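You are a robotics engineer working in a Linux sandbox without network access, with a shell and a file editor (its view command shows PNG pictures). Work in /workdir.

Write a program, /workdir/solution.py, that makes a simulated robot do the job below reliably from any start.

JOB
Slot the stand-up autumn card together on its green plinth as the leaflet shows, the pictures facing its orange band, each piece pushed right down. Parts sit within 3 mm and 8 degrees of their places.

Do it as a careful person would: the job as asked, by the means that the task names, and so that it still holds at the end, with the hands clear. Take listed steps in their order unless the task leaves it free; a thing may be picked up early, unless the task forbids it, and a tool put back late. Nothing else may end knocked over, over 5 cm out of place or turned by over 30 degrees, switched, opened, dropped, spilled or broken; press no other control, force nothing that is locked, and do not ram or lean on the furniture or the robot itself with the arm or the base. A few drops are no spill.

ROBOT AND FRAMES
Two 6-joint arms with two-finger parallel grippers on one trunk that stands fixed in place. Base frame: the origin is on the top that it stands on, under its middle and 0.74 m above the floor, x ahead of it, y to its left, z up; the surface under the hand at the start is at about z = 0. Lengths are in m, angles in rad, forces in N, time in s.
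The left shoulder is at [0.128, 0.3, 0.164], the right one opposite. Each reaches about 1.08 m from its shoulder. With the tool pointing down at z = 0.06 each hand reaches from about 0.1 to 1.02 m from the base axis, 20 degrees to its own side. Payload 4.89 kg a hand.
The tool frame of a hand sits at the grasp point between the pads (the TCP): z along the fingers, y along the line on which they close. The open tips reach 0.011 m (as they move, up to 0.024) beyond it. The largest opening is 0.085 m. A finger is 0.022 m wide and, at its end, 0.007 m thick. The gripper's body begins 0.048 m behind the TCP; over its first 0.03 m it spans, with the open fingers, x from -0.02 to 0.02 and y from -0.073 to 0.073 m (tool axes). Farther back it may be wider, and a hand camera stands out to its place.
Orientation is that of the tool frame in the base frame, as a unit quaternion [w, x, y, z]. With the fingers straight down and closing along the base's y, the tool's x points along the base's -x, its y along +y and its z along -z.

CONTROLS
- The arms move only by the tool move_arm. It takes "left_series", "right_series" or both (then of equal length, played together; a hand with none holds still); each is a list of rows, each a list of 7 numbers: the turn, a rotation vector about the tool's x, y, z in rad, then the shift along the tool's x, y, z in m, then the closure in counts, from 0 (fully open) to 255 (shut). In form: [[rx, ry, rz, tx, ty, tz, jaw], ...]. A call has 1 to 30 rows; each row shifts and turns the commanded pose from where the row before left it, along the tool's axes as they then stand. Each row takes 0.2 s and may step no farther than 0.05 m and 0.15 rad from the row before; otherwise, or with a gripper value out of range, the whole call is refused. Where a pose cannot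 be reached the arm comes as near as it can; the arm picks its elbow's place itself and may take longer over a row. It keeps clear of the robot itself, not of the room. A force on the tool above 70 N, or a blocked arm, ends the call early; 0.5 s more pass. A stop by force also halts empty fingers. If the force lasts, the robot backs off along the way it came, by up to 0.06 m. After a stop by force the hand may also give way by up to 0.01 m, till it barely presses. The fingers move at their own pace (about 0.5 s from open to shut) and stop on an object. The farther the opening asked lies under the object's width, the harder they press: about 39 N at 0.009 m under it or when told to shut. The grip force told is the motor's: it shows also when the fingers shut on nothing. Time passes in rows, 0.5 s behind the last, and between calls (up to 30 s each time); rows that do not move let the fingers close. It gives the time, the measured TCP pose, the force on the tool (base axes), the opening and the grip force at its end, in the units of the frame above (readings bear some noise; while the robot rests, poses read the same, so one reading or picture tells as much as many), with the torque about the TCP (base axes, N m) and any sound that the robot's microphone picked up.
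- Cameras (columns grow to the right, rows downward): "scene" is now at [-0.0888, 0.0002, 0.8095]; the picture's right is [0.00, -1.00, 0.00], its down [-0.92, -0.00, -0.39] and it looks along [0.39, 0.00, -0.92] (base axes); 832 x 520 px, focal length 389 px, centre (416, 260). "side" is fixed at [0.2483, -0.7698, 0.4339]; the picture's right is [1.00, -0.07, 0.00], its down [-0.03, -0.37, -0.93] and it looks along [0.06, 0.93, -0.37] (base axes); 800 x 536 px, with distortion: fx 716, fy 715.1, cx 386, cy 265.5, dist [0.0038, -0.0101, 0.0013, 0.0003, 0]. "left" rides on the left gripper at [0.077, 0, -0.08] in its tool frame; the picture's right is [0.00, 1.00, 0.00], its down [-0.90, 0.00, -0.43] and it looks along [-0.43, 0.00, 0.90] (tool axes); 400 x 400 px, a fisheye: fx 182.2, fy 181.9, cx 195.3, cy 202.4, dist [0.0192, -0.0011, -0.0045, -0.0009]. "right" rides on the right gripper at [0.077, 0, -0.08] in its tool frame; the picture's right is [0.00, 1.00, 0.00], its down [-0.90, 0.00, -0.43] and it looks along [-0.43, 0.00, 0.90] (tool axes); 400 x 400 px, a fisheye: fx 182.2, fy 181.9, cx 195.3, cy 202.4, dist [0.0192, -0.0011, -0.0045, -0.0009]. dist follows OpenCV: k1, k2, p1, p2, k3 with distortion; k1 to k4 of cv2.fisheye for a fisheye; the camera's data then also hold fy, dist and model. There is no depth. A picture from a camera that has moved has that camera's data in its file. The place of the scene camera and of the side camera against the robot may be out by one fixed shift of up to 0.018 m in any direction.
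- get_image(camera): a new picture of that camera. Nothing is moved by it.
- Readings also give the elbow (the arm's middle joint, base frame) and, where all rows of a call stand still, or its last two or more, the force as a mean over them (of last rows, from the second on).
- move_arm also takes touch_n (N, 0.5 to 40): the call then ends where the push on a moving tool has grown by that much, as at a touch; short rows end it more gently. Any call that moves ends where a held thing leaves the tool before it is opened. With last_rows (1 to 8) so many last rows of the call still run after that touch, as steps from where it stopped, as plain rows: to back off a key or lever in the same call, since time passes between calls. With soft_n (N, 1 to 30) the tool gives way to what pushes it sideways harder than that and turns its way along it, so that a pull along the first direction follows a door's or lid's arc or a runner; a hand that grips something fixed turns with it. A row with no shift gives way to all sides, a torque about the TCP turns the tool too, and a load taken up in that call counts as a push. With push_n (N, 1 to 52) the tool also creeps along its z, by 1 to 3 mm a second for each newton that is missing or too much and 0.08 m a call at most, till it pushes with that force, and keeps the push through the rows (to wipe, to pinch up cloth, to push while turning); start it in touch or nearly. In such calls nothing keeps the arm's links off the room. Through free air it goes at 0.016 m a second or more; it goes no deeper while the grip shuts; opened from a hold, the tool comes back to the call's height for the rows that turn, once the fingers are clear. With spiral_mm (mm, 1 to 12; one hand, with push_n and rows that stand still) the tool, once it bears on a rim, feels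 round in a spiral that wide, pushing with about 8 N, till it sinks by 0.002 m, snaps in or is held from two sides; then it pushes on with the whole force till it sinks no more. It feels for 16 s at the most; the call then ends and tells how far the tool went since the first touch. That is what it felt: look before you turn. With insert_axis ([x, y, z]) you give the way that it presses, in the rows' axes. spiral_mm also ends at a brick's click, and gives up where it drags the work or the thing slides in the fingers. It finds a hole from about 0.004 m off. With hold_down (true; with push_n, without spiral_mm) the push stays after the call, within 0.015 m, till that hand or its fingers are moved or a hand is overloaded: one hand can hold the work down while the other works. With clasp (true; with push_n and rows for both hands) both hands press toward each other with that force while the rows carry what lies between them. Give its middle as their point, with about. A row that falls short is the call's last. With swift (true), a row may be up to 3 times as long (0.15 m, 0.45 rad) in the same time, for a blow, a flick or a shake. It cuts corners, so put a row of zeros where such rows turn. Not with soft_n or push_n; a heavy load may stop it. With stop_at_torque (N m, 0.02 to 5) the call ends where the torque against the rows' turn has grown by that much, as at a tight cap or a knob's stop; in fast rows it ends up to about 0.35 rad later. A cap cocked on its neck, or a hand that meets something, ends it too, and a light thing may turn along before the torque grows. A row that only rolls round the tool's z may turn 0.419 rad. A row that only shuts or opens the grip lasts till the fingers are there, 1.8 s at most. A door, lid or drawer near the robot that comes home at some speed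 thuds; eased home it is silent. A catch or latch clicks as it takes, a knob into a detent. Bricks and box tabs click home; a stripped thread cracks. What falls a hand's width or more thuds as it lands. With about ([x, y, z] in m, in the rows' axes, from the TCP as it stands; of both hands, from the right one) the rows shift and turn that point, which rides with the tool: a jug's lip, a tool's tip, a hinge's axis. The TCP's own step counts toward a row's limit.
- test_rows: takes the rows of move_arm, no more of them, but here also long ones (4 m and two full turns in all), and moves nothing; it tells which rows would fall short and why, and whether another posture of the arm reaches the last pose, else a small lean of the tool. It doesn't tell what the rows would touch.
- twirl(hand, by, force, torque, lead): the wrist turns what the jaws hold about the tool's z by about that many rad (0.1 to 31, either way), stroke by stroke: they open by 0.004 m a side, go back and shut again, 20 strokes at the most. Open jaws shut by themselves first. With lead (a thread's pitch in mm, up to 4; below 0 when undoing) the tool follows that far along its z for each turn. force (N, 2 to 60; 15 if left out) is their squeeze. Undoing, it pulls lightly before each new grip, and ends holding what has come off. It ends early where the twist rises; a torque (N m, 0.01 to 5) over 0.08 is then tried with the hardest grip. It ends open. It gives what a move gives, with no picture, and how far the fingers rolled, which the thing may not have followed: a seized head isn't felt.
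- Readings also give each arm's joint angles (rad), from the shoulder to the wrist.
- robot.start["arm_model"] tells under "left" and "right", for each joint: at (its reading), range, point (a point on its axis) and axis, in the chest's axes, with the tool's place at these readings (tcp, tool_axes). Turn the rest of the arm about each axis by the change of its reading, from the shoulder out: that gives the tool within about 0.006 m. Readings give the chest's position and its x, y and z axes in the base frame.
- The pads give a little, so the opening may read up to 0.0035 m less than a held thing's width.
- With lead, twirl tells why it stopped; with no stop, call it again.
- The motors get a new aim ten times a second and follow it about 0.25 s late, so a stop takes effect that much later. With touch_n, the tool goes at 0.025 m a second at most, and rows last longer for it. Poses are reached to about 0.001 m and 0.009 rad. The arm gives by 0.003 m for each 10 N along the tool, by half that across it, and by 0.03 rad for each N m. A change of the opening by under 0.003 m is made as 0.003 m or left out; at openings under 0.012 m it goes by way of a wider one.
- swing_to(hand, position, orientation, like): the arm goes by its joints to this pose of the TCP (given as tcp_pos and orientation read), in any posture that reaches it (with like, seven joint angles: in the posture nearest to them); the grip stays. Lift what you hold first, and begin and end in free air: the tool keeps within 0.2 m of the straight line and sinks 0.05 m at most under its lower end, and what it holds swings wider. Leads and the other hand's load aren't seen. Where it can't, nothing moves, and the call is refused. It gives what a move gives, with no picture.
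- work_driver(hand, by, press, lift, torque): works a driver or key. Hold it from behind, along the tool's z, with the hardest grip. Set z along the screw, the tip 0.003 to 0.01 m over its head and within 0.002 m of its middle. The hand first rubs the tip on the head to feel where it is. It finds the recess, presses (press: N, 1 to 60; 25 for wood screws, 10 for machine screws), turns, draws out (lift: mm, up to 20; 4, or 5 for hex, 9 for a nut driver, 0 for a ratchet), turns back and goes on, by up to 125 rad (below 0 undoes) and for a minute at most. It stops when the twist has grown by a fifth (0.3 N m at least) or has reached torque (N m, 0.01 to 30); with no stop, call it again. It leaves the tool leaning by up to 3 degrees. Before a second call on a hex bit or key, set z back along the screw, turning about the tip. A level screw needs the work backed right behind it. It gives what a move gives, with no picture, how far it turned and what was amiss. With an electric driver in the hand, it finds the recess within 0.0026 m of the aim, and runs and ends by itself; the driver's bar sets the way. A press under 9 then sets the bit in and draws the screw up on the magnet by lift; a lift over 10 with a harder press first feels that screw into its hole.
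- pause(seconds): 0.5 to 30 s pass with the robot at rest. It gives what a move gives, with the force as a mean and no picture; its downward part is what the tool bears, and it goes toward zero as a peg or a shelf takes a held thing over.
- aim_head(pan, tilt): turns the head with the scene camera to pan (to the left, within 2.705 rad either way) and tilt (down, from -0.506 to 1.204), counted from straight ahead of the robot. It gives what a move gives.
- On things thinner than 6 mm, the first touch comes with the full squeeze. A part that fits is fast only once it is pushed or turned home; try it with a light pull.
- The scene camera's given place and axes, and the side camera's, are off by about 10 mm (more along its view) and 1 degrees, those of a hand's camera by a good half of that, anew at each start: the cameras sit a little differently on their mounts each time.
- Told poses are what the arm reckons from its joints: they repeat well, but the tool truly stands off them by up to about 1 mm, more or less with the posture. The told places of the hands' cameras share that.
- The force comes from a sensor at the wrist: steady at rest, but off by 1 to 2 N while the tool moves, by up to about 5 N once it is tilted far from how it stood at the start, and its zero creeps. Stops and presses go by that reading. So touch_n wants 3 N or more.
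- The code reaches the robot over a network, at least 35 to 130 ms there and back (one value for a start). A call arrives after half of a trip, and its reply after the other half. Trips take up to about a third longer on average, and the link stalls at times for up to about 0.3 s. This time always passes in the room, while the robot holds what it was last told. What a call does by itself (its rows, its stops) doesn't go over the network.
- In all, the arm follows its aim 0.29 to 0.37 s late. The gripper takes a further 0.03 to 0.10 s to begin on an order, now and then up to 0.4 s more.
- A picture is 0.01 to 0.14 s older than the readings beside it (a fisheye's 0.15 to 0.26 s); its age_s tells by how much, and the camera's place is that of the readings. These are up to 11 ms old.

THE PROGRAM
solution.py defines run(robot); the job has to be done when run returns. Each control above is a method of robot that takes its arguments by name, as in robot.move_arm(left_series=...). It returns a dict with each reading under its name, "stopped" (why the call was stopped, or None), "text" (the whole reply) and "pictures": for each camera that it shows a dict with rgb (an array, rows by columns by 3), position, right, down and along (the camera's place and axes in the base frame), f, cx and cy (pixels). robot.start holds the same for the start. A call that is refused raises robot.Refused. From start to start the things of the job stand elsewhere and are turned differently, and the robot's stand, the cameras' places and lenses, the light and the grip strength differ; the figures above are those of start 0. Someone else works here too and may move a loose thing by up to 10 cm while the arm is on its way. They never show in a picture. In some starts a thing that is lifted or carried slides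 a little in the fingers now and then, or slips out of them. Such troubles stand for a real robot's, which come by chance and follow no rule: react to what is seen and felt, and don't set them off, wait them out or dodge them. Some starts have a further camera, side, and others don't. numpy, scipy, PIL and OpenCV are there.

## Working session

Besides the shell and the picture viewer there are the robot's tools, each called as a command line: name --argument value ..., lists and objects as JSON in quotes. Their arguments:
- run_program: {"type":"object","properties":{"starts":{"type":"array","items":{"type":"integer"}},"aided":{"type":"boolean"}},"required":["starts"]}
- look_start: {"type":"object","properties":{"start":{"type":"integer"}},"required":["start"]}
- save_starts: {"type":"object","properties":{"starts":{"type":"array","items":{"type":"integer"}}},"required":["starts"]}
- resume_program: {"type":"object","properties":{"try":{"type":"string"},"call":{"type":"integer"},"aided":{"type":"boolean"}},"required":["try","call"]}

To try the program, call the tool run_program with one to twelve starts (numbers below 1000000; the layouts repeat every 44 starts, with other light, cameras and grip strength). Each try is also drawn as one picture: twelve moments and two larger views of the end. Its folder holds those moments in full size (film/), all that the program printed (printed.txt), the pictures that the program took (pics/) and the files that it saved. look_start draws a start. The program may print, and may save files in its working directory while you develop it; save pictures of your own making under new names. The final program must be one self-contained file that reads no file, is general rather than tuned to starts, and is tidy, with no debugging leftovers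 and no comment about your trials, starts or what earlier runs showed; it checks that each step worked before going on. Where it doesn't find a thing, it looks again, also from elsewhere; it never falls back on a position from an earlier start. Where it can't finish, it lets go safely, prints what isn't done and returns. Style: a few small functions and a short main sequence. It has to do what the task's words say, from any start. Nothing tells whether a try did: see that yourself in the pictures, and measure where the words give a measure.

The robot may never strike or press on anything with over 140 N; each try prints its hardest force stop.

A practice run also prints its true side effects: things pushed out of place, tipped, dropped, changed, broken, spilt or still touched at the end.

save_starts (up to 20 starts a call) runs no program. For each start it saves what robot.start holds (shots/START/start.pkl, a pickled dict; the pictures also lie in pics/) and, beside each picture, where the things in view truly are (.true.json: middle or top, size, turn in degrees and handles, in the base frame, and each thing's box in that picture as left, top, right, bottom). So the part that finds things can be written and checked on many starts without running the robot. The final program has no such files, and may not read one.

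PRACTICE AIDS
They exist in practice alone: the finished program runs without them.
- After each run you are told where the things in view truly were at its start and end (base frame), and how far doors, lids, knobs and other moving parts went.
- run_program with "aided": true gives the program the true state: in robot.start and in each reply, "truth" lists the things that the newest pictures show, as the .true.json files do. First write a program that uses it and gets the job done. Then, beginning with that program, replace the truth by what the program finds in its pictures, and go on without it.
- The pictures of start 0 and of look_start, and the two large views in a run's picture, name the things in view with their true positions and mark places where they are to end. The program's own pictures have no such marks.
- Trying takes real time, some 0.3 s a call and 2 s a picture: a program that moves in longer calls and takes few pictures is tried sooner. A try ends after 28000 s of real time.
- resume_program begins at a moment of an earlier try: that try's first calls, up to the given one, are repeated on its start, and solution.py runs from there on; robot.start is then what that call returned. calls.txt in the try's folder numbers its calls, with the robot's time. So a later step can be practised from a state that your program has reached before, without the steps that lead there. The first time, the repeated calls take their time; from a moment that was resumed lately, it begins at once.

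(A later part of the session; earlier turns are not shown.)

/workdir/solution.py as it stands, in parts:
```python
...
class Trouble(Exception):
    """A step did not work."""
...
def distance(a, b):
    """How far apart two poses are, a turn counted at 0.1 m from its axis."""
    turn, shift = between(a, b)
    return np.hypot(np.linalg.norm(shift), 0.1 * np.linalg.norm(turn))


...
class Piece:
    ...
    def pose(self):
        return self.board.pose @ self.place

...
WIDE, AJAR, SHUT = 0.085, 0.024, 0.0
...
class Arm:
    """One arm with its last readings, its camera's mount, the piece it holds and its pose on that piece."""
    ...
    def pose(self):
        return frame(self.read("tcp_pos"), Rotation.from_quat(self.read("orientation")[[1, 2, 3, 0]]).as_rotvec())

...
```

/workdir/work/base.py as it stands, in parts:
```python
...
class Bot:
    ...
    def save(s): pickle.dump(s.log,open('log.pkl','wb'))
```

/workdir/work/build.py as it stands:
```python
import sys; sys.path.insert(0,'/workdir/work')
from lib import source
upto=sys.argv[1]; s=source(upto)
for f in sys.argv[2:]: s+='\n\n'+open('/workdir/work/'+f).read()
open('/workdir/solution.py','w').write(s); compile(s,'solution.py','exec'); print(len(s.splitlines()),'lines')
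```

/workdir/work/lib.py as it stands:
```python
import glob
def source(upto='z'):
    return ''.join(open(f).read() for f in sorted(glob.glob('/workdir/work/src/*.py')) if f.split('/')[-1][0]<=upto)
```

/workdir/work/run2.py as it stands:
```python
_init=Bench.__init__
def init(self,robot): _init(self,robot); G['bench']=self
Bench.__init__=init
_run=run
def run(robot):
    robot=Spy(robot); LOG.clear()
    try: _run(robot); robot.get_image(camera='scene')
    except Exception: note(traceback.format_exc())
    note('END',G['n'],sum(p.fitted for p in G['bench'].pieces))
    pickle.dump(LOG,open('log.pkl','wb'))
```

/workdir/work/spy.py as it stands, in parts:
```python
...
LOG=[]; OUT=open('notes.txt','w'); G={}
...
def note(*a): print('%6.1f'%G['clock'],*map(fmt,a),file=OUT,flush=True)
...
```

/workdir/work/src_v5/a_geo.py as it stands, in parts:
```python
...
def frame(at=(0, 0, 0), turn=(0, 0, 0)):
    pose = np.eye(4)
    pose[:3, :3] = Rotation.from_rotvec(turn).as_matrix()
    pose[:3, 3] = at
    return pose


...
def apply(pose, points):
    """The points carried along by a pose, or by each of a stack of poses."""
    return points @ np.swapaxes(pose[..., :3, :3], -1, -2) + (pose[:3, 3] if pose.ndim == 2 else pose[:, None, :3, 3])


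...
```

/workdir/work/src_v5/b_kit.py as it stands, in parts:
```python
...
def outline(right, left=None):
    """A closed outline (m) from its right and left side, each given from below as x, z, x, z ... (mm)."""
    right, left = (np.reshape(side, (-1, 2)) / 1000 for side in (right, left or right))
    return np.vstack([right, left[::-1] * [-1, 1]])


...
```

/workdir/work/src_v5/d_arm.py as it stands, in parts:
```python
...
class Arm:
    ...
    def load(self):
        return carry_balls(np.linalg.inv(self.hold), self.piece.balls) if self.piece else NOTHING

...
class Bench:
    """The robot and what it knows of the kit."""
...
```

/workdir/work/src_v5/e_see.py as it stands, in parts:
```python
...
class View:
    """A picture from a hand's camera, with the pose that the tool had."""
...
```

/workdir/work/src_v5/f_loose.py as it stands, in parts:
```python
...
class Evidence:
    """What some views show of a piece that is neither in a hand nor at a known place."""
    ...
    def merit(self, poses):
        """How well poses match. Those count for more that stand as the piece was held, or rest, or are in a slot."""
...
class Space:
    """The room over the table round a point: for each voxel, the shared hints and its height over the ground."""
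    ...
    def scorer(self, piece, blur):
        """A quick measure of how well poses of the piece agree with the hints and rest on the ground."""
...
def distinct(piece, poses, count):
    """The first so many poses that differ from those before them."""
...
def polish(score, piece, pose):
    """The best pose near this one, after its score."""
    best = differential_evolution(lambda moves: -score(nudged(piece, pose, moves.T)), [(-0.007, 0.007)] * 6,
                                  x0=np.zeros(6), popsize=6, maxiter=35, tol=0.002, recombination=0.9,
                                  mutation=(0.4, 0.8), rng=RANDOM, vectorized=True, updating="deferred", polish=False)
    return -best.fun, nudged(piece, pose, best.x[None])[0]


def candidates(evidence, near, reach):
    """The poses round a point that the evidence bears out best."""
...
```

run_program --starts '[133,202]' --aided true

```text
start 133: the program ran to its end; ended at 652 s after 416 calls; force stops 0; side effects: none; picture: runs/036_start133/film.png
truly, at the start (base frame, m): green slotted plinth middle [0.235, 0.352, 0.007], turned 93.0 degrees; yellow birch leaf cut-out middle [0.368, 0.159, 0.046], turned -87.0 degrees; red maple leaf cut-out middle [0.135, 0.629, 0.044], turned -113.0 degrees; green beech leaf cut-out middle [0.372, 0.083, 0.047], turned -87.0 degrees; acorn cut-out middle [0.228, 0.151, 0.029], turned -87.0 degrees; acorn cut-out middle [0.302, 0.079, 0.029], turned -87.0 degrees; pumpkin cut-out middle [0.17, 0.712, 0.031], turned -113.0 degrees; toadstool cut-out middle [0.298, 0.155, 0.031], turned -87.0 degrees; woodgrain backdrop middle [0.318, 0.599, 0.053], turned -113.0 degrees; tree panel middle [0.286, 0.673, 0.063], turned -113.0 degrees;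 tree panel middle [0.247, 0.581, 0.063], turned -113.0 degrees; greeting banner middle [0.207, 0.647, 0.02], turned -113.0 degrees; blue birch mask middle [0.446, -0.018, 0.016], turned -65.0 degrees; blue large acorn mask middle [0.388, -0.038, 0.016], turned -105.0 degrees; blue beech mask middle [0.44, -0.066, 0.016], turned -80.0 degrees; black mask tile middle [0.42, -0.07, 0.004], turned -90.0 degrees
truly, at the end (base frame, m): green slotted plinth middle [0.353, 0.357, 0.007], turned 88.0 degrees; yellow birch leaf cut-out middle [0.361, 0.302, 0.045], turned 88.0 degrees; red maple leaf cut-out middle [0.364, 0.357, 0.043], turned 87.0 degrees; green beech leaf cut-out middle [0.366, 0.411, 0.046], turned 88.0 degrees; acorn cut-out middle [0.397, 0.284, 0.028], turned 88.0 degrees; acorn cut-out middle [0.403, 0.428, 0.028], turned 88.0 degrees; pumpkin cut-out middle [0.399, 0.329, 0.03], turned 88.0 degrees; toadstool cut-out middle [0.402, 0.381, 0.03], turned 88.0 degrees; woodgrain backdrop middle [0.311, 0.359, 0.052], turned 88.0 degrees; tree panel middle [0.313, 0.278, 0.072], turned 177.0 degrees; tree panel middle [0.319, 0.438, 0.072], turned 177.0 degrees; greeting banner middle [0.334, 0.357, 0.119], turned 88.0 degrees; leaflet middle [0.583, 0.332, 0.133], turned -93.0 degrees; woodgrain stamp bar middle [0.31, -0.43, 0.036], turned -90.0 degrees; leaflet middle [0.609, -0.27, 0.133], turned -90.0 degrees; spring stamp press middle [0.31, -0.27, 0.033], turned -90.0 degrees
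The card stands on its plinth.

start 202: the program ran to its end; ended at 1116 s after 652 calls; force stops 0; side effects: none; picture: runs/036_start202/film.png
truly, at the start (base frame, m): green slotted plinth middle [0.187, -0.051, 0.007], turned -62.0 degrees; yellow birch leaf cut-out middle [0.325, -0.241, 0.046], turned -86.0 degrees; red maple leaf cut-out middle [0.143, 0.174, 0.044], turned -92.0 degrees; green beech leaf cut-out middle [0.331, -0.317, 0.047], turned -86.0 degrees; acorn cut-out middle [0.186, -0.251, 0.029], turned -86.0 degrees; acorn cut-out middle [0.261, -0.322, 0.029], turned -86.0 degrees; pumpkin cut-out middle [0.146, 0.264, 0.031], turned -92.0 degrees; toadstool cut-out middle [0.256, -0.246, 0.031], turned -86.0 degrees; woodgrain backdrop middle [0.324, 0.214, 0.053], turned -92.0 degrees; tree panel middle [0.268, 0.271, 0.063], turned -92.0 degrees; tree panel middle [0.265, 0.171, 0.063], turned -92.0 degrees; greeting banner middle [0.204, 0.217, 0.02], turned -92.0 degrees; leaflet middle [0.511, -0.101, 0.133], turned -100.0 degrees; large slotted holder middle [0.234, 0.216, 0.008], turned -92.0 degrees; blue birch mask middle [0.396, -0.418, 0.016], turned -65.0 degrees; small slotted holder middle [0.258, -0.282, 0.008], turned -86.0 degrees
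truly, at the end (base frame, m): green slotted plinth middle [0.226, -0.05, 0.007], turned -62.0 degrees; yellow birch leaf cut-out middle [0.191, -0.006, 0.045], turned -62.0 degrees; red maple leaf cut-out middle [0.217, -0.055, 0.043], turned -62.0 degrees; green beech leaf cut-out middle [0.243, -0.104, 0.046], turned -62.0 degrees; acorn cut-out middle [0.219, -0.136, 0.028], turned -62.0 degrees; acorn cut-out middle [0.15, -0.008, 0.028], turned -62.0 degrees; pumpkin cut-out middle [0.172, -0.049, 0.03], turned -62.0 degrees; toadstool cut-out middle [0.197, -0.095, 0.03], turned -62.0 degrees; woodgrain backdrop middle [0.264, -0.03, 0.052], turned -62.0 degrees; tree panel middle [0.297, -0.103, 0.072], turned 30.0 degrees; tree panel middle [0.221, 0.038, 0.072], turned 30.0 degrees; greeting banner middle [0.244, -0.043, 0.119], turned -62.0 degrees; blue birch mask middle [0.396, -0.418, 0.016], turned -65.0 degrees; blue large acorn mask middle [0.338, -0.438, 0.016], turned -105.0 degrees; blue beech mask middle [0.39, -0.466, 0.016], turned -80.0 degrees; black mask tile middle [0.37, -0.47, 0.004], turned -90.0 degrees
the left arm stopped in row 3 (left hand): the held thing left the tool; the commanded pose is now the measured one
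the left arm stopped in row 2 (left hand): the held thing left the tool; the commanded pose is now the measured one
The card stands on its plinth.
```

View /workdir/runs/036_start133/film.png

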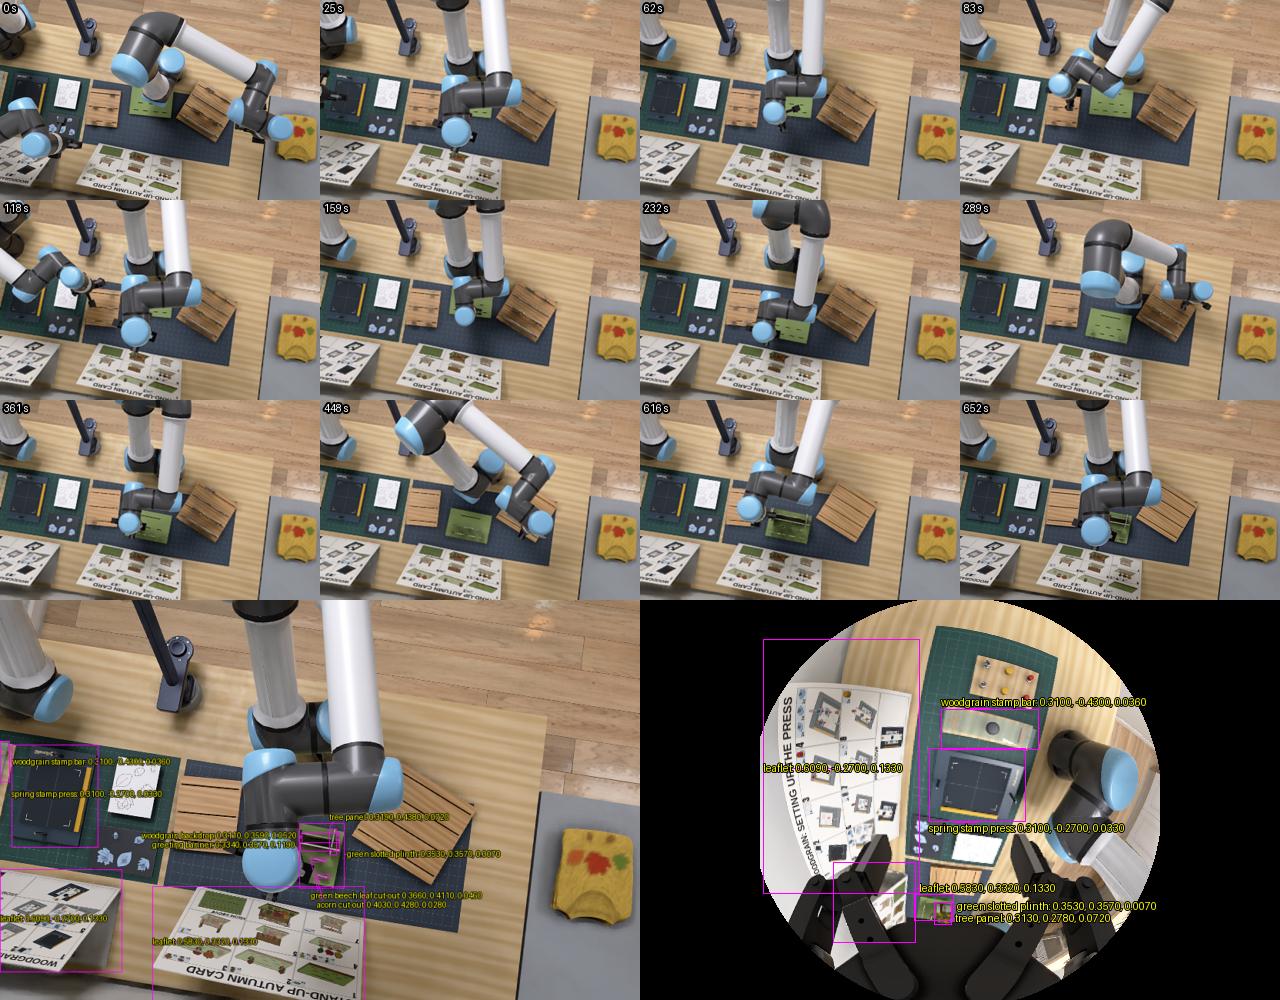

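```bash
cd /workdir/runs; for r in 036_start133 036_start202; do echo $r; grep "SLIDE\|DRAG\|PINCH\|FOUND\|TROUBLE\|STOP\|SOUND\|MOVED\|back" $r/notes.txt | cut -c1-150 | head -30; done
```

```text
036_start133
 137.2 SLIDE 5.00 [120.   0.   0.]
 190.5 MOVED plinth (0.235, 0.352, 93.0) -> (0.354, 0.356, 88.0)
 435.0 PLAN backdrop left 5.00 -0.00
 439.3   shows backdrop 76.77
 455.0 HELD backdrop d=[ 0.2 -0.4 -0.3] yaw+0 tilt1 z[0.043, 0.14]
 459.4   lower backdrop -0.10
 468.4 OFF backdrop d=[ 0.1 -0.1  0.5] yaw+0 tilt0 z[0.004, 0.099]
 488.9 OFF backdrop d=[ 1.3 -0.4  0.5] yaw+0 tilt0 z[0.004, 0.099]
 510.9 OFF backdrop d=[-0.2 -1.   0.5] yaw-0 tilt0 z[0.004, 0.099]
 530.4 OFF backdrop d=[-0.6 -0.4  0.5] yaw-1 tilt0 z[0.004, 0.099]
 603.1 OFF backdrop d=[ 0.9 -1.7  0.5] yaw+0 tilt0 z[0.004, 0.099]
 625.0 OFF backdrop d=[ 1.5 -1.3  0.5] yaw+0 tilt0 z[0.004, 0.099]
 639.3   check backdrop 22.61 26.30
 651.9 OFF backdrop d=[-0.1 -2.2  0.5] yaw-0 tilt0 z[0.004, 0.099]
036_start202
 155.2 SLIDE 5.00 [40.  0.  0.]
 196.6 MOVED plinth (0.187, -0.051, -62.0) -> (0.226, -0.05, -62.0)
 502.4 PLAN backdrop left 5.00 0.00
 516.9   shows backdrop 69.03
 530.7 HELD backdrop d=[ 1.7 -0.1  0.5] yaw-0 tilt0 z[0.044, 0.14]
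 535.6   lower backdrop 9.80
 542.0   lower backdrop -0.10
 548.8 OFF backdrop d=[ 1.1 -0.8  0.5] yaw-0 tilt0 z[0.004, 0.099]
 557.0 STOP 335 stopped in row 3 (left hand): the held thing left the tool; the commanded pose is now the measured one
 557.0 TROUBLE 335 the left arm stopped in row 3 (left hand): the held thing left the tool; the commanded pose is now the measured one
 584.2 OFF backdrop d=[-0.2  1.1  0.5] yaw-0 tilt0 z[0.004, 0.099]
 623.5   check backdrop 130.40 65.37
 638.8 OFF backdrop d=[ 0.  -0.7  0.5] yaw-0 tilt0 z[0.004, 0.099]
 649.8   back tree large holder 73.17 53.54 156
 714.3 FOUND tree 76.88 31.96 [260.9 170.6  60. ] [88.4  1.6]
 790.8 STOP 466 stopped in row 2 (left hand): the held thing left the tool; the commanded pose is now the measured one
 790.8 TROUBLE 466 the left arm stopped in row 2 (left hand): the held thing left the tool; the commanded pose is now the measured one
 817.8 OFF backdrop d=[-0.8  1.6  0.5] yaw-0 tilt0 z[0.004, 0.099]
 831.9 OFF backdrop d=[-1.1  0.8  0.5] yaw-0 tilt0 z[0.004, 0.099]
 858.4   check backdrop 97.56 37.61
 873.9 OFF backdrop d=[-0.4 -0.1  0.5] yaw-0 tilt0 z[0.004, 0.099]
 884.7   back tree large holder -19.29 -20.06 156
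 938.8 FOUND tree 92.15 31.96 [212.3 269.3  35.1] [19.2 70.9]
 985.3 OFF backdrop d=[-0.8  1.6  0.5] yaw-0 tilt0 z[0.004, 0.099]
1054.1 OFF backdrop d=[ 0.8 -0.   0.5] yaw-0 tilt0 z[0.004, 0.099]
1061.9 OFF backdrop d=[-0.1  1.3  0.5] yaw-0 tilt0 z[0.004, 0.099]
1076.1 OFF backdrop d=[-0.2  0.2  0.5] yaw-0 tilt0 z[0.004, 0.099]
1102.2   check backdrop 38.00 22.93
1116.1 OFF backdrop d=[-0.3 -1.3  0.5] yaw-1 tilt0 z[0.004, 0.099]
```

```bash
cd /workdir/work; cat x6.py; echo ----; cat x11.py; echo ----; grep -h "PINCH" /workdir/runs/0{28,29,30,31,32,34}_*/notes.txt | awk '{print $3}' | sort | uniq -c; grep -H "passed" /workdir/runs/0*/notes.txt | cut -c1-160 | tail -12
```

```text
_take=take
def take(bench,arm,piece,grip):
    _take(bench,arm,piece,grip)
    if piece.name in FLAT and not hasattr(piece,'tried'):
        piece.tried=True
        rng=np.random.default_rng(len(LOG)); best=None
        for _ in range(600):
            x,y,yaw,s=rng.uniform(0.15,0.4),rng.uniform(-0.5,0.5),rng.uniform(0,6.28),rng.choice([-1,1])
            pose=frame((x,y,0.012),yaw*Z)@frame(turn=s*0.7*X)
            flat=frame((x,y,0.03),yaw*Z)@frame(turn=s*1.57*X)
            b=carry_balls(flat,piece.balls); b[:,2]=0.01
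            c=min(np.min([norm(np.maximum(np.abs(apply(np.linalg.inv(bd.pose),b[:,:3]))-[*bd.size/2,1],0)) for bd in bench.boards]),0.03)
            if best and c<=best[0]: continue
            if all(is_free(bench,arm,moved(pose@arm.hold,u*Z)) for u in (0.02,0.1)): best=(c,pose)
        if best:
            travel(bench,arm,moved(best[1]@arm.hold,0.08*Z)); arm.go(best[1]@arm.hold); arm.grip(0.05)
            arm.go(arm.pose@frame(-0.06*Z))
            raise Trouble('test drop of the '+piece.name)
FLAT=('acorn','pumpkin','toadstool','birch','maple','beech','tree','banner')
----
def run(robot):
    robot,b,arm=restore(robot,'028_start41',385); LOG.clear()
    piece=[p for p in b.pieces if p.board is None][0]
    z=unit(np.array([54.6,11.9,0])); piece.lost=axes_frame([0.3516,0.3002,0.0165],np.cross(-Z,z),z)
    try:
        while not b.overdue:
            if attempt(robot,take_stock,b):
                if all(p.fitted for p in b.pieces): break
                attempt(robot,assemble,b)
        attempt(robot,withdraw,b); robot.get_image(camera='scene')
    except Exception: note(traceback.format_exc())
    note('END',G['n'],sum(p.fitted for p in b.pieces))
    pickle.dump(LOG,open('log.pkl','wb'))
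----
      3 backdrop
      3 maple
      9 pumpkin
     12 tree
/workdir/runs/017_start17/notes.txt: 650.8   passed 2.90 [-1.6  2.7  2. ] [ 3.2 -3.2  0.4]
/workdir/runs/017_start9/notes.txt:1409.1   passed 3.20 [1.1 3.9 1.8] [ 0.1 -3.4  2.7]
/workdir/runs/025_start17/notes.txt: 363.6   passed 3.20 [ 3.9 -3.6  0. ] [-1.3  2.1  1.1] [ 0.2  0.  -0.4]
/workdir/runs/026_start8/notes.txt: 633.5   passed 3.20 [ 0.7 -2.2 -0.9] [ 3.1  2.3 -4. ] [-0.7  0.2  0. ]
/workdir/runs/028_start36/notes.txt:1274.7   passed 2.80 [ 0.3 -1.   3.1] [ 0.6 -0.5  1.5] [ 0.2  0.2 -0.8]
/workdir/runs/032_start41/notes.txt: 858.5   passed 3.20 [ 1.3 -1.   0. ] [1.2 0.  1. ] [0.  0.2 0.9]
/workdir/runs/032_start41/notes.txt:1170.8   passed 3.20 [ 1.2 -0.1  4.2] [ 1.8 -0.6 -0.8] [ 0.2 -0.7  0.3]
/workdir/runs/034_start132/notes.txt:1823.8   passed 2.90 [ 2.5 -1.3  1.9] [-1.6  0.5  1.5] [-0.3  0.2  0.5]
/workdir/runs/034_start138/notes.txt: 718.7   passed 3.10 [ 0.9 -4.9  1.1] [ 1.3  2.8 -0.8] [-0.2 -0.4 -0.1]
/workdir/runs/034_start138/notes.txt:1146.9   passed 2.90 [ 2.2 -0.5  1.7] [ 0.9  2.  -1. ] [ 0.1 -0.8 -0.3]
```

```bash
cd /workdir/work; cat > x14.py <<'EOF'
_play=Arm.play; RNG=np.random.default_rng(5)
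def play(self,poses,**how):
    p=self.piece
    if p and self.opening==SHUT and not how and len(poses)>=5 and distance(self.pose,poses[-1])>0.12 and getattr(p,'drops',0)<{'banner':2,'tree':1}.get(p.name,0):
        p.drops=getattr(p,'drops',0)+1; k=int(RNG.integers(1,len(poses)-2)+len(LOG))%(len(poses)-3)+1
        _play(self,poses[:k]); self.opening=AJAR; _play(self,poses[k:k+1]); self.opening=AJAR
        p.lost,p.slipped,self.piece=self.pose@np.linalg.inv(self.hold),True,None
        note('TESTDROP',p.name,k,len(poses),p.lost[:3,3]*1e3)
        raise Trouble('test drop of the '+p.name)
    return _play(self,poses,**how)
Arm.play=play
EOF
python build.py z spy.py run2.py x14.py; sed -i 's/^PATIENCE = .*/PATIENCE = 2400/' /workdir/solution.py
```

```text
1904 lines
```

run_program --starts '[181,187]' --aided true

```text
start 181: the program ran to its end; ended at 2411 s after 1248 calls; force stops 0; side effects: none; picture: runs/037_start181/film.png
truly, at the start (base frame, m): green slotted plinth middle [0.395, -0.043, 0.007], turned 107.0 degrees; yellow birch leaf cut-out middle [0.402, -0.248, 0.046], turned -97.0 degrees; red maple leaf cut-out middle [0.186, 0.172, 0.044], turned -79.0 degrees; green beech leaf cut-out middle [0.393, -0.323, 0.047], turned -97.0 degrees; acorn cut-out middle [0.263, -0.231, 0.029], turned -97.0 degrees; acorn cut-out middle [0.323, -0.315, 0.029], turned -97.0 degrees; pumpkin cut-out middle [0.169, 0.26, 0.031], turned -79.0 degrees; toadstool cut-out middle [0.332, -0.24, 0.031], turned -97.0 degrees; woodgrain backdrop middle [0.354, 0.252, 0.053], turned -79.0 degrees; tree panel middle [0.286, 0.294, 0.063], turned -79.0 degrees; tree panel middle [0.306, 0.196, 0.063], turned -79.0 degrees; greeting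 banner middle [0.236, 0.228, 0.02], turned -79.0 degrees; leaflet middle [0.609, -0.05, 0.133], turned -90.0 degrees; blue birch mask middle [0.446, -0.418, 0.016], turned -65.0 degrees; blue beech mask middle [0.44, -0.466, 0.016], turned -80.0 degrees; black mask tile middle [0.42, -0.47, 0.004], turned -90.0 degrees
truly, at the end (base frame, m): green slotted plinth middle [0.394, -0.041, 0.007], turned 108.0 degrees; yellow birch leaf cut-out middle [0.42, -0.091, 0.045], turned 108.0 degrees; red maple leaf cut-out middle [0.405, -0.037, 0.043], turned 108.0 degrees; green beech leaf cut-out middle [0.386, 0.014, 0.046], turned 108.0 degrees; acorn cut-out middle [0.417, 0.041, 0.028], turned 107.0 degrees; acorn cut-out middle [0.46, -0.095, 0.028], turned 107.0 degrees; pumpkin cut-out middle [0.446, -0.051, 0.03], turned 108.0 degrees; toadstool cut-out middle [0.431, -0.002, 0.03], turned 108.0 degrees; woodgrain backdrop middle [0.383, 0.236, 0.015], turned -78.0 degrees; tree panel middle [0.28, 0.293, 0.063], turned -79.0 degrees; tree panel middle [0.3, 0.195, 0.063], turned -79.0 degrees; greeting banner middle [0.236, 0.228, 0.02], turned -79.0 degrees; blue large acorn mask middle [0.388, -0.438, 0.016], turned -105.0 degrees; blue birch mask middle [0.446, -0.418, 0.016], turned -65.0 degrees; small slotted holder middle [0.326, -0.275, 0.008], turned -97.0 degrees; blue beech mask middle [0.44, -0.466, 0.016], turned -80.0 degrees
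the beech is not in the right hand
the left arm stopped in row 4 (left hand): the held thing left the tool; the commanded pose is now the measured one
the backdrop was not found
the backdrop was not found
the job has taken too long
Not fitted: backdrop, tree, tree, banner.

start 187: the program ran to its end; ended at 2418 s after 1371 calls; force stops 0; side effects: none; picture: runs/037_start187/film.png
truly, at the start (base frame, m): green slotted plinth middle [0.216, -0.106, 0.007], turned 179.0 degrees; yellow birch leaf cut-out middle [0.372, -0.273, 0.046], turned -91.0 degrees; red maple leaf cut-out middle [0.085, 0.146, 0.044], turned -98.0 degrees; green beech leaf cut-out middle [0.37, -0.348, 0.047], turned -91.0 degrees; acorn cut-out middle [0.232, -0.27, 0.029], turned -91.0 degrees; acorn cut-out middle [0.3, -0.347, 0.029], turned -91.0 degrees; pumpkin cut-out middle [0.099, 0.235, 0.031], turned -98.0 degrees; toadstool cut-out middle [0.302, -0.271, 0.031], turned -91.0 degrees; woodgrain backdrop middle [0.27, 0.164, 0.053], turned -98.0 degrees; tree panel middle [0.221, 0.227, 0.063], turned -98.0 degrees; tree panel middle [0.206, 0.129, 0.063], turned -98.0 degrees; greeting banner middle [0.151, 0.182, 0.02], turned -98.0 degrees; leaflet middle [0.557, -0.142, 0.133], turned -75.0 degrees; blue birch mask middle [0.446, -0.468, 0.016], turned -65.0 degrees; small slotted holder middle [0.301, -0.307, 0.008], turned -91.0 degrees; blue large acorn mask middle [0.388, -0.488, 0.016], turned -105.0 degrees
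truly, at the end (base frame, m): green slotted plinth middle [0.215, -0.106, 0.007], turned 179.0 degrees; yellow birch leaf cut-out middle [0.271, -0.097, 0.045], turned 178.0 degrees; red maple leaf cut-out middle [0.216, -0.096, 0.043], turned 179.0 degrees; green beech leaf cut-out middle [0.161, -0.095, 0.046], turned 179.0 degrees; acorn cut-out middle [0.144, -0.057, 0.028], turned 179.0 degrees; acorn cut-out middle [0.288, -0.061, 0.028], turned 178.0 degrees; pumpkin cut-out middle [0.243, -0.06, 0.03], turned 179.0 degrees; toadstool cut-out middle [0.19, -0.058, 0.03], turned 179.0 degrees; woodgrain backdrop middle [0.215, -0.149, 0.052], turned 178.0 degrees; tree panel middle [0.135, -0.141, 0.072], turned -92.0 degrees; tree panel middle [0.295, -0.145, 0.072], turned -92.0 degrees; greeting banner middle [0.314, 0.041, 0.002], turned 43.0 degrees; small slotted holder middle [0.301, -0.307, 0.008], turned -91.0 degrees; blue birch mask middle [0.446, -0.468, 0.016], turned -65.0 degrees; blue large acorn mask middle [0.388, -0.488, 0.016], turned -105.0 degrees; leaflet middle [0.557, -0.142, 0.133], turned -75.0 degrees
test drop of the tree
test drop of the tree
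test drop of the banner
test drop of the banner
the banner is not in the left hand
the banner is not in the left hand
the banner is not in the left hand
the banner is not in the left hand
the banner is not in the left hand
the banner is not in the left hand
the job has taken too long
Not fitted: banner.
```

```bash
cd /workdir/runs; for r in 037_start187 037_start181; do echo $r; grep "TESTDROP\|DRAG\|PINCH\|pinch\|wedged\|passed\|FOUND\|TROUBLE\|STOP\|SOUND\|MOVED\|  back \|HELD banner" $r/notes.txt | cut -c1-130 | head -48; done
```

```text
037_start187
 491.5 TESTDROP tree 2 9 [264.7  30.8  87.8]
 491.5 TROUBLE 289 test drop of the tree
 622.4 FOUND tree 123.97 31.96 [309.6  59.8  11.7] [171.  99.]
 622.4 PINCH tree 5.00 left
 643.7   pinch depth [-0.2 -0.6  7.7]
 651.5   pinch 61.00 60.80 21.2 4.60 [-0.3  0.9  3.2]
 651.5   wedged 0.00
 671.0   passed 3.10 [-1.9 -2.   1.1] [ 0.9  0.6 -0.5] [ 0.1  0.3 -1.1]
 857.6 TESTDROP tree 5 12 [236.1  63.6 124.1]
 857.6 TROUBLE 496 test drop of the tree
 995.0 FOUND tree 100.48 31.96 [181.4 105.7  28.5] [12.3 77.7]
 995.0 PINCH tree 5.00 left
1018.4   pinch depth [0.4 0.4 8.4]
1025.5   pinch 61.00 60.80 21.6 5.50 [ 0.   0.8 -1. ]
1025.5   wedged 0.00
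1041.1   passed 3.10 [-1.5 -2.2  0.4] [ 1.4  0.2 -1.5] [-1.  -0.1  0.3]
1152.2 TESTDROP banner 7 11 [220.5 -28.7 151.3]
1152.2 TROUBLE 663 test drop of the banner
1304.6 FOUND banner 76.43 33.24 [214.4  12.   16.4] [ 0.8 90.7]
1304.6 PINCH banner 3.16 left
1325.7   pinch depth [-0.1 -1.   0.7]
1332.5   pinch 30.00 30.00 20.9 -0.64 [0.2 0.2 0.2]
1335.4   wedged 23.12
1353.2   passed 3.10 [-0.5 -5.2  2.2] [ 1.8  0.1 -1.8] [-1.1 -0.1 -0.6]
1368.5 TESTDROP banner 4 10 [301.5  59.6 137.1]
1368.5 TROUBLE 770 test drop of the banner
1503.5 FOUND banner 46.44 33.24 [280.9 140.6  11.9] [149. 121.]
1503.5 PINCH banner 2.43 left
1524.8   pinch depth [-0.6  0.6 -0.3]
1531.9   pinch 30.00 18.70 0.1 -1.55 [ 1.8  0.9 -2.2]
1531.9 TROUBLE 857 the banner is not in the left hand
1618.3   back banner large holder -5.13 -6.51 164
1687.1 FOUND banner 51.20 33.24 [287.  183.8  12. ] [ 31.4 121.4]
1687.1 PINCH banner 2.47 left
1709.8   pinch depth [ 0.4 -0.2 -0. ]
1716.9   pinch 30.00 18.70 0.6 -1.50 [ 2.6  1.1 -1.9]
1716.9 TROUBLE 961 the banner is not in the left hand
1798.4   back banner large holder -6.96 -7.52 164
1856.7 FOUND banner 52.39 33.24 [280.5 141.4  12.1] [147.7 122.3]
1856.7 PINCH banner 2.11 left
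1880.2   pinch depth [ 0.4  0.3 -0.8]
1887.2   pinch 30.00 18.70 0.5 -1.50 [ 2.1  0.8 -1.3]
1887.2 TROUBLE 1061 the banner is not in the left hand
1968.8   back banner large holder -3.95 -6.66 164
2034.7 FOUND banner 57.92 33.24 [280.3 140.9  12.2] [147.9 122.1]
2034.7 PINCH banner 2.43 left
2058.7   pinch depth [-0.2 -0.   0. ]
2066.3   pinch 30.00 19.50 0.2 -0.86 [ 2.   0.7 -1.4]
037_start181
 385.9 TROUBLE 244 the beech is not in the right hand
 387.3 STOP 246 stopped in row 1 (right hand): the held thing left the tool; the commanded pose is now the measured one
 456.4   back beech small holder -7.21 -5.16 80
 517.7 FOUND beech 87.24 19.80 [ 438.4 -336.2   10.7] [166.1 103.4]
 517.7 PINCH beech 5.00 right
 536.3   pinch depth [-1.3  0.2  3.4]
 543.1   pinch 35.25 35.20 33.9 2.27 [-0.3  0.3 -0.6]
 546.0   wedged 16.00
 560.7   passed 3.70 [ 5.  -4.7  1.1] [ 0.2  0.3 -0.4] [-0.6 -0.8 -0.3]
 654.8 STOP 422 stopped in row 4 (left hand): the held thing left the tool; the commanded pose is now the measured one
 654.8 TROUBLE 422 the left arm stopped in row 4 (left hand): the held thing left the tool; the commanded pose is now the measured
 778.0 FOUND backdrop 5.57 44.28 [318.5 247.8  59.4] [ 58.7 148.5]
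 864.1 FOUND backdrop 13.54 44.28 [509.4 162.6  46. ] [66.5 23.6]
 949.2 FOUND backdrop 4.63 44.28 [300.5 282.2  77.4] [ 39.5 116.8]
1050.5 FOUND backdrop 2.87 44.28 [204.8 166.7  92.6] [54.2 64.1]
1138.0 FOUND backdrop 36.42 44.28 [343.9 234.5  18. ] [ 0.8 89.5]
1138.0 TROUBLE 657 the backdrop was not found
1297.0 FOUND backdrop 14.90 35.42 [286.8 217.1  32.1] [10.1 91.9]
1403.0 FOUND backdrop 18.93 35.42 [507.3 246.1  43. ] [ 67.2 157.2]
1496.5 FOUND backdrop 3.14 35.42 [335.4 226.9  66.2] [ 48.8 136.3]
1585.4 FOUND backdrop 17.49 35.42 [299.3 169.1  22.6] [ 10.1 100.1]
1660.8 FOUND backdrop 40.15 35.42 [344.  234.7  16.9] [ 0.4 89.8]
1660.8 PINCH backdrop -inf None
1660.8 DRAG backdrop left [80.  0.  0.]
1788.2 FOUND backdrop 18.37 44.28 [293.4 218.7  23.5] [ 9.8 80.3]
1873.2 FOUND backdrop 17.76 44.28 [284.1 258.9  25.5] [ 6.5 83.8]
1956.5 FOUND backdrop 2.93 44.28 [271.7 285.5  66. ] [36.9 60.4]
2039.5 FOUND backdrop 14.08 44.28 [522.2  66.1  52. ] [78.3 11.8]
2123.5 FOUND backdrop 20.25 44.28 [291.6 217.5  32.6] [10.5 91.6]
2123.5 TROUBLE 1098 the backdrop was not found
2279.8 FOUND backdrop 20.03 35.42 [283.9 257.5  25.4] [ 5.5 85.1]
2365.4 FOUND backdrop 19.03 35.42 [285.1 257.1  35.8] [11.3 97.1]
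2401.5 TROUBLE 1240 the job has taken too long
```

View /workdir/runs/037_start181/film.png

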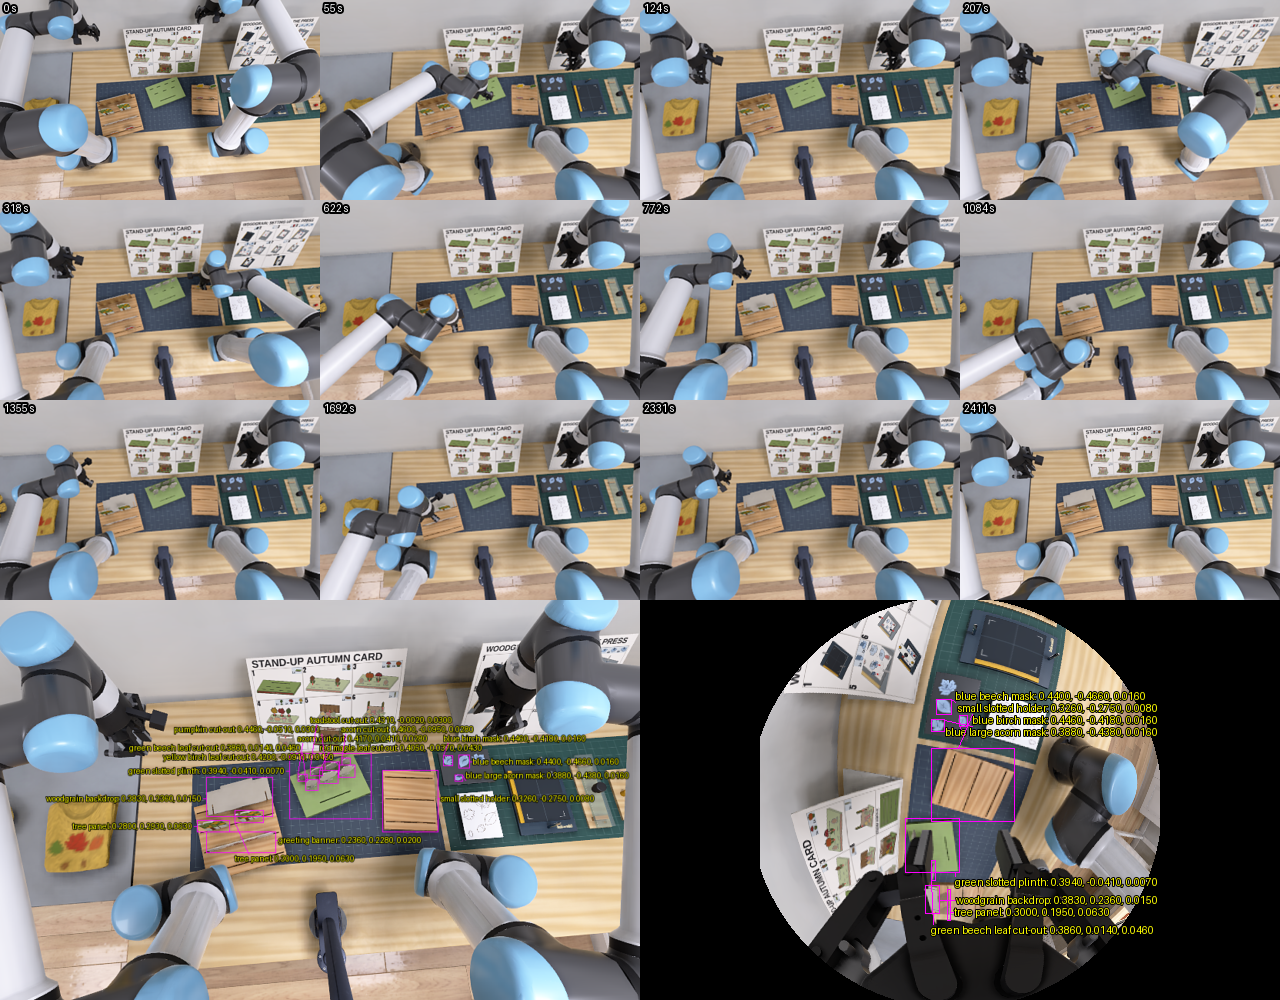

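```bash
cd /workdir/work; cat > t43.py <<'EOF'
import pickle,numpy as np,sys
from PIL import Image
L=pickle.load(open('/workdir/runs/037_start187/log.pkl','rb')); last=None
for l in L:
    if l['n']>770:
        for t in l['truth'] or []:
            if 'banner' in t['name']:
                k=(t['centre'],t['yaw'],t['tilt'],t['foot_top_z'])
                if k!=last: print(l['n'],k); last=k
print([t for t in L[-1]['truth'] if 'holder' in t['name']][:1], [np.round(p[:2,3],3) for p,_ in L[-1]['boards']])
ims=[l['picture']['rgb'] for l in L if 830<l['n']<857][-4:]
Image.fromarray(np.hstack(ims)).save('a.png')
EOF
python t43.py; grep "FOUND\|DRAG\|PINCH\|pinch\|TROUB" /workdir/runs/037_start187/notes.txt | tail -14 | cut -c1-120
```

```text
779 ([0.314, 0.041, 0.002], 43.0, 90, [0.0, 0.003])
[{'name': 'small slotted holder', 'centre': [0.301, -0.307, 0.008], 'size': [0.156, 0.184, 0.015], 'yaw': -91.0, 'tilt': 0, 'foot_top_z': [0.0, 0.015]}] [array([ 0.217, -0.107]), array([ 0.301, -0.308]), array([0.182, 0.177])]
2058.7   pinch depth [-0.2 -0.   0. ]
2066.3   pinch 30.00 19.50 0.2 -0.86 [ 2.   0.7 -1.4]
2066.3 TROUBLE 1162 the banner is not in the left hand
2206.7 FOUND banner 59.05 33.24 [277.9 129.8  12.1] [148.8 121.2]
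2206.7 PINCH banner 2.70 left
2224.9   pinch depth [ 0.2  1.  -0.6]
2231.7   pinch 30.00 19.50 0.5 -1.24 [ 1.6  0.8 -1.4]
2231.7 TROUBLE 1265 the banner is not in the left hand
2361.1 FOUND banner 46.56 33.24 [277.9 127.4  11.7] [149.5 120.5]
2361.1 PINCH banner 2.57 left
2380.3   pinch depth [ 0.4  0.7 -0.4]
2386.9   pinch 30.00 19.10 0. -1.66 [ 0.4  0.6 -1.1]
2386.9 TROUBLE 1353 the banner is not in the left hand
2404.8 TROUBLE 1363 the job has taken too long
```

View /workdir/work/a.png

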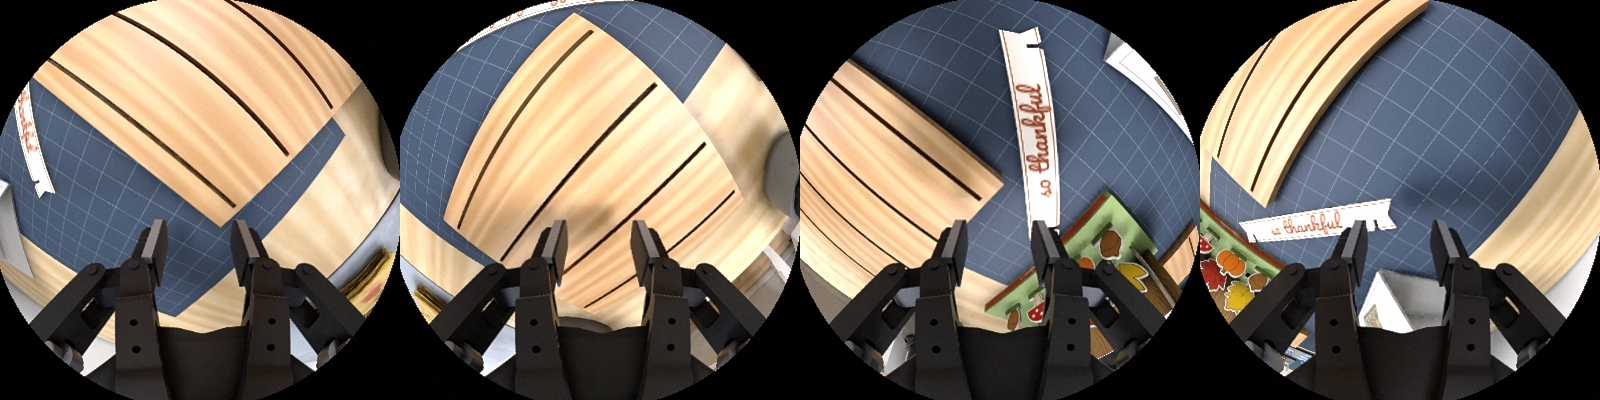

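```bash
cd /workdir/work; cat > rs.py <<'EOF'
# replays searches for a fallen piece from a run's log
import sys,time,pickle; sys.path.insert(0,'/workdir/work')
from lib import source
exec(source('z')); note=lambda *a:None
np.set_printoptions(precision=1,suppress=True,linewidth=160)
from PIL import Image
class R: start={}
def load(run): return pickle.load(open(f'/workdir/runs/{run}/log.pkl','rb'))
def bench_of(e):
    b=Bench(R)
    for bd,(p,s) in zip(b.boards,e['boards']): bd.pose,bd.searched=p,s
    for p,(k,pl) in zip(b.pieces,e['pieces']): p.board,p.place=(None if k is None else (b.boards+[b.table])[k]),pl
    return b
def view_of(l):
    a=Arm(R,l['side']); a.reading,a.opening,a.mount=l['reading'],l['opening'],l['mount']; return View(a,l['picture'])
def show(p,P): return '%s %s'%(apply(P,p.centre)*1e3,np.degrees(np.arccos(P[2,1:3].clip(-1,1))))
def flat_truth(b,p,t):
    c=np.insert((p.outline.min(0)+p.outline.max(0))/2,1,0)
    return np.array([frame(t['centre'],np.radians(t['yaw']+k)*Z)@frame(turn=s*np.radians(t['tilt'])*X)@frame(-c) for k in (0,180) for s in (1,-1)])
EOF
cat > t44.py <<'EOF'
from rs import *
run,name,n0,n1=sys.argv[1],sys.argv[2],int(sys.argv[3]),int(sys.argv[4])
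L=[l for l in load(run) if n0<l['n']<=n1]; print([l['n'] for l in L]); L=L[-9:]
b=bench_of(L[0]); p=[q for q in b.pieces if q.name==name][0]; views=[view_of(l) for l in L]
t=[t for l in L for t in l['truth'] if name in t['name']][0]; print(t); T=flat_truth(b,p,t); p.lost=T[0]
near=np.mean([v.pose[:3,3] for v in views[:5]],0); print('near',near*1e3)
ev=Evidence(b,p,views[:5]); print('true merit',ev.merit(T),[polish(ev.merit,p,P)[0] for P in T])
t0=time.time(); C=candidates(ev,near,0.15); print(time.time()-t0)
sp=Space(ev,near,0.15); print('true quick',sp.scorer(p,1.2)(T)*100,sp.scorer(p,0.5)(T)*100)
for P in distinct(p,C,4): print(show(p,P),ev.merit(P[None]),sp.scorer(p,0.5)(P[None])*100)
Image.fromarray(np.vstack([np.hstack([l['picture']['rgb'] for l in L[:4]]),np.hstack([(np.dstack([m,m[...,:1]])*255).astype('u1') for m in ev.maps[:4]])])).save('a.png')
EOF
python t44.py 037_start187 banner 790 852
```

```text
[795, 799, 803, 807, 814, 818, 823, 827, 831, 835, 839, 844, 848]
{'name': 'greeting banner', 'centre': [0.314, 0.041, 0.002], 'size': [0.196, 0.003, 0.03], 'yaw': 43.0, 'tilt': 90, 'foot_top_z': [0.0, 0.003]}
near [305.9  58.9 235.9]
true merit [60.1 71.8 72.7 59.3] [np.float64(66.37162763381102), np.float64(78.9113715191893), np.float64(80.27261814822485), np.float64(65.81963493257435)]
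8.552460432052612
true quick [31.2 31.9 31.8 31.3] [34.8 34.8 35.6 34.1]
[279.9 139.   12.6] [ 32.9 122.8] [45.7] [37.1]
[278.  124.8  12.4] [151.5 118.3] [44.8] [35.6]
[280.  141.2  11.4] [157.6 112.3] [45.4] [37.5]
[284.6 174.8  19.6] [143.4 126.5] [32.] [33.5]
```

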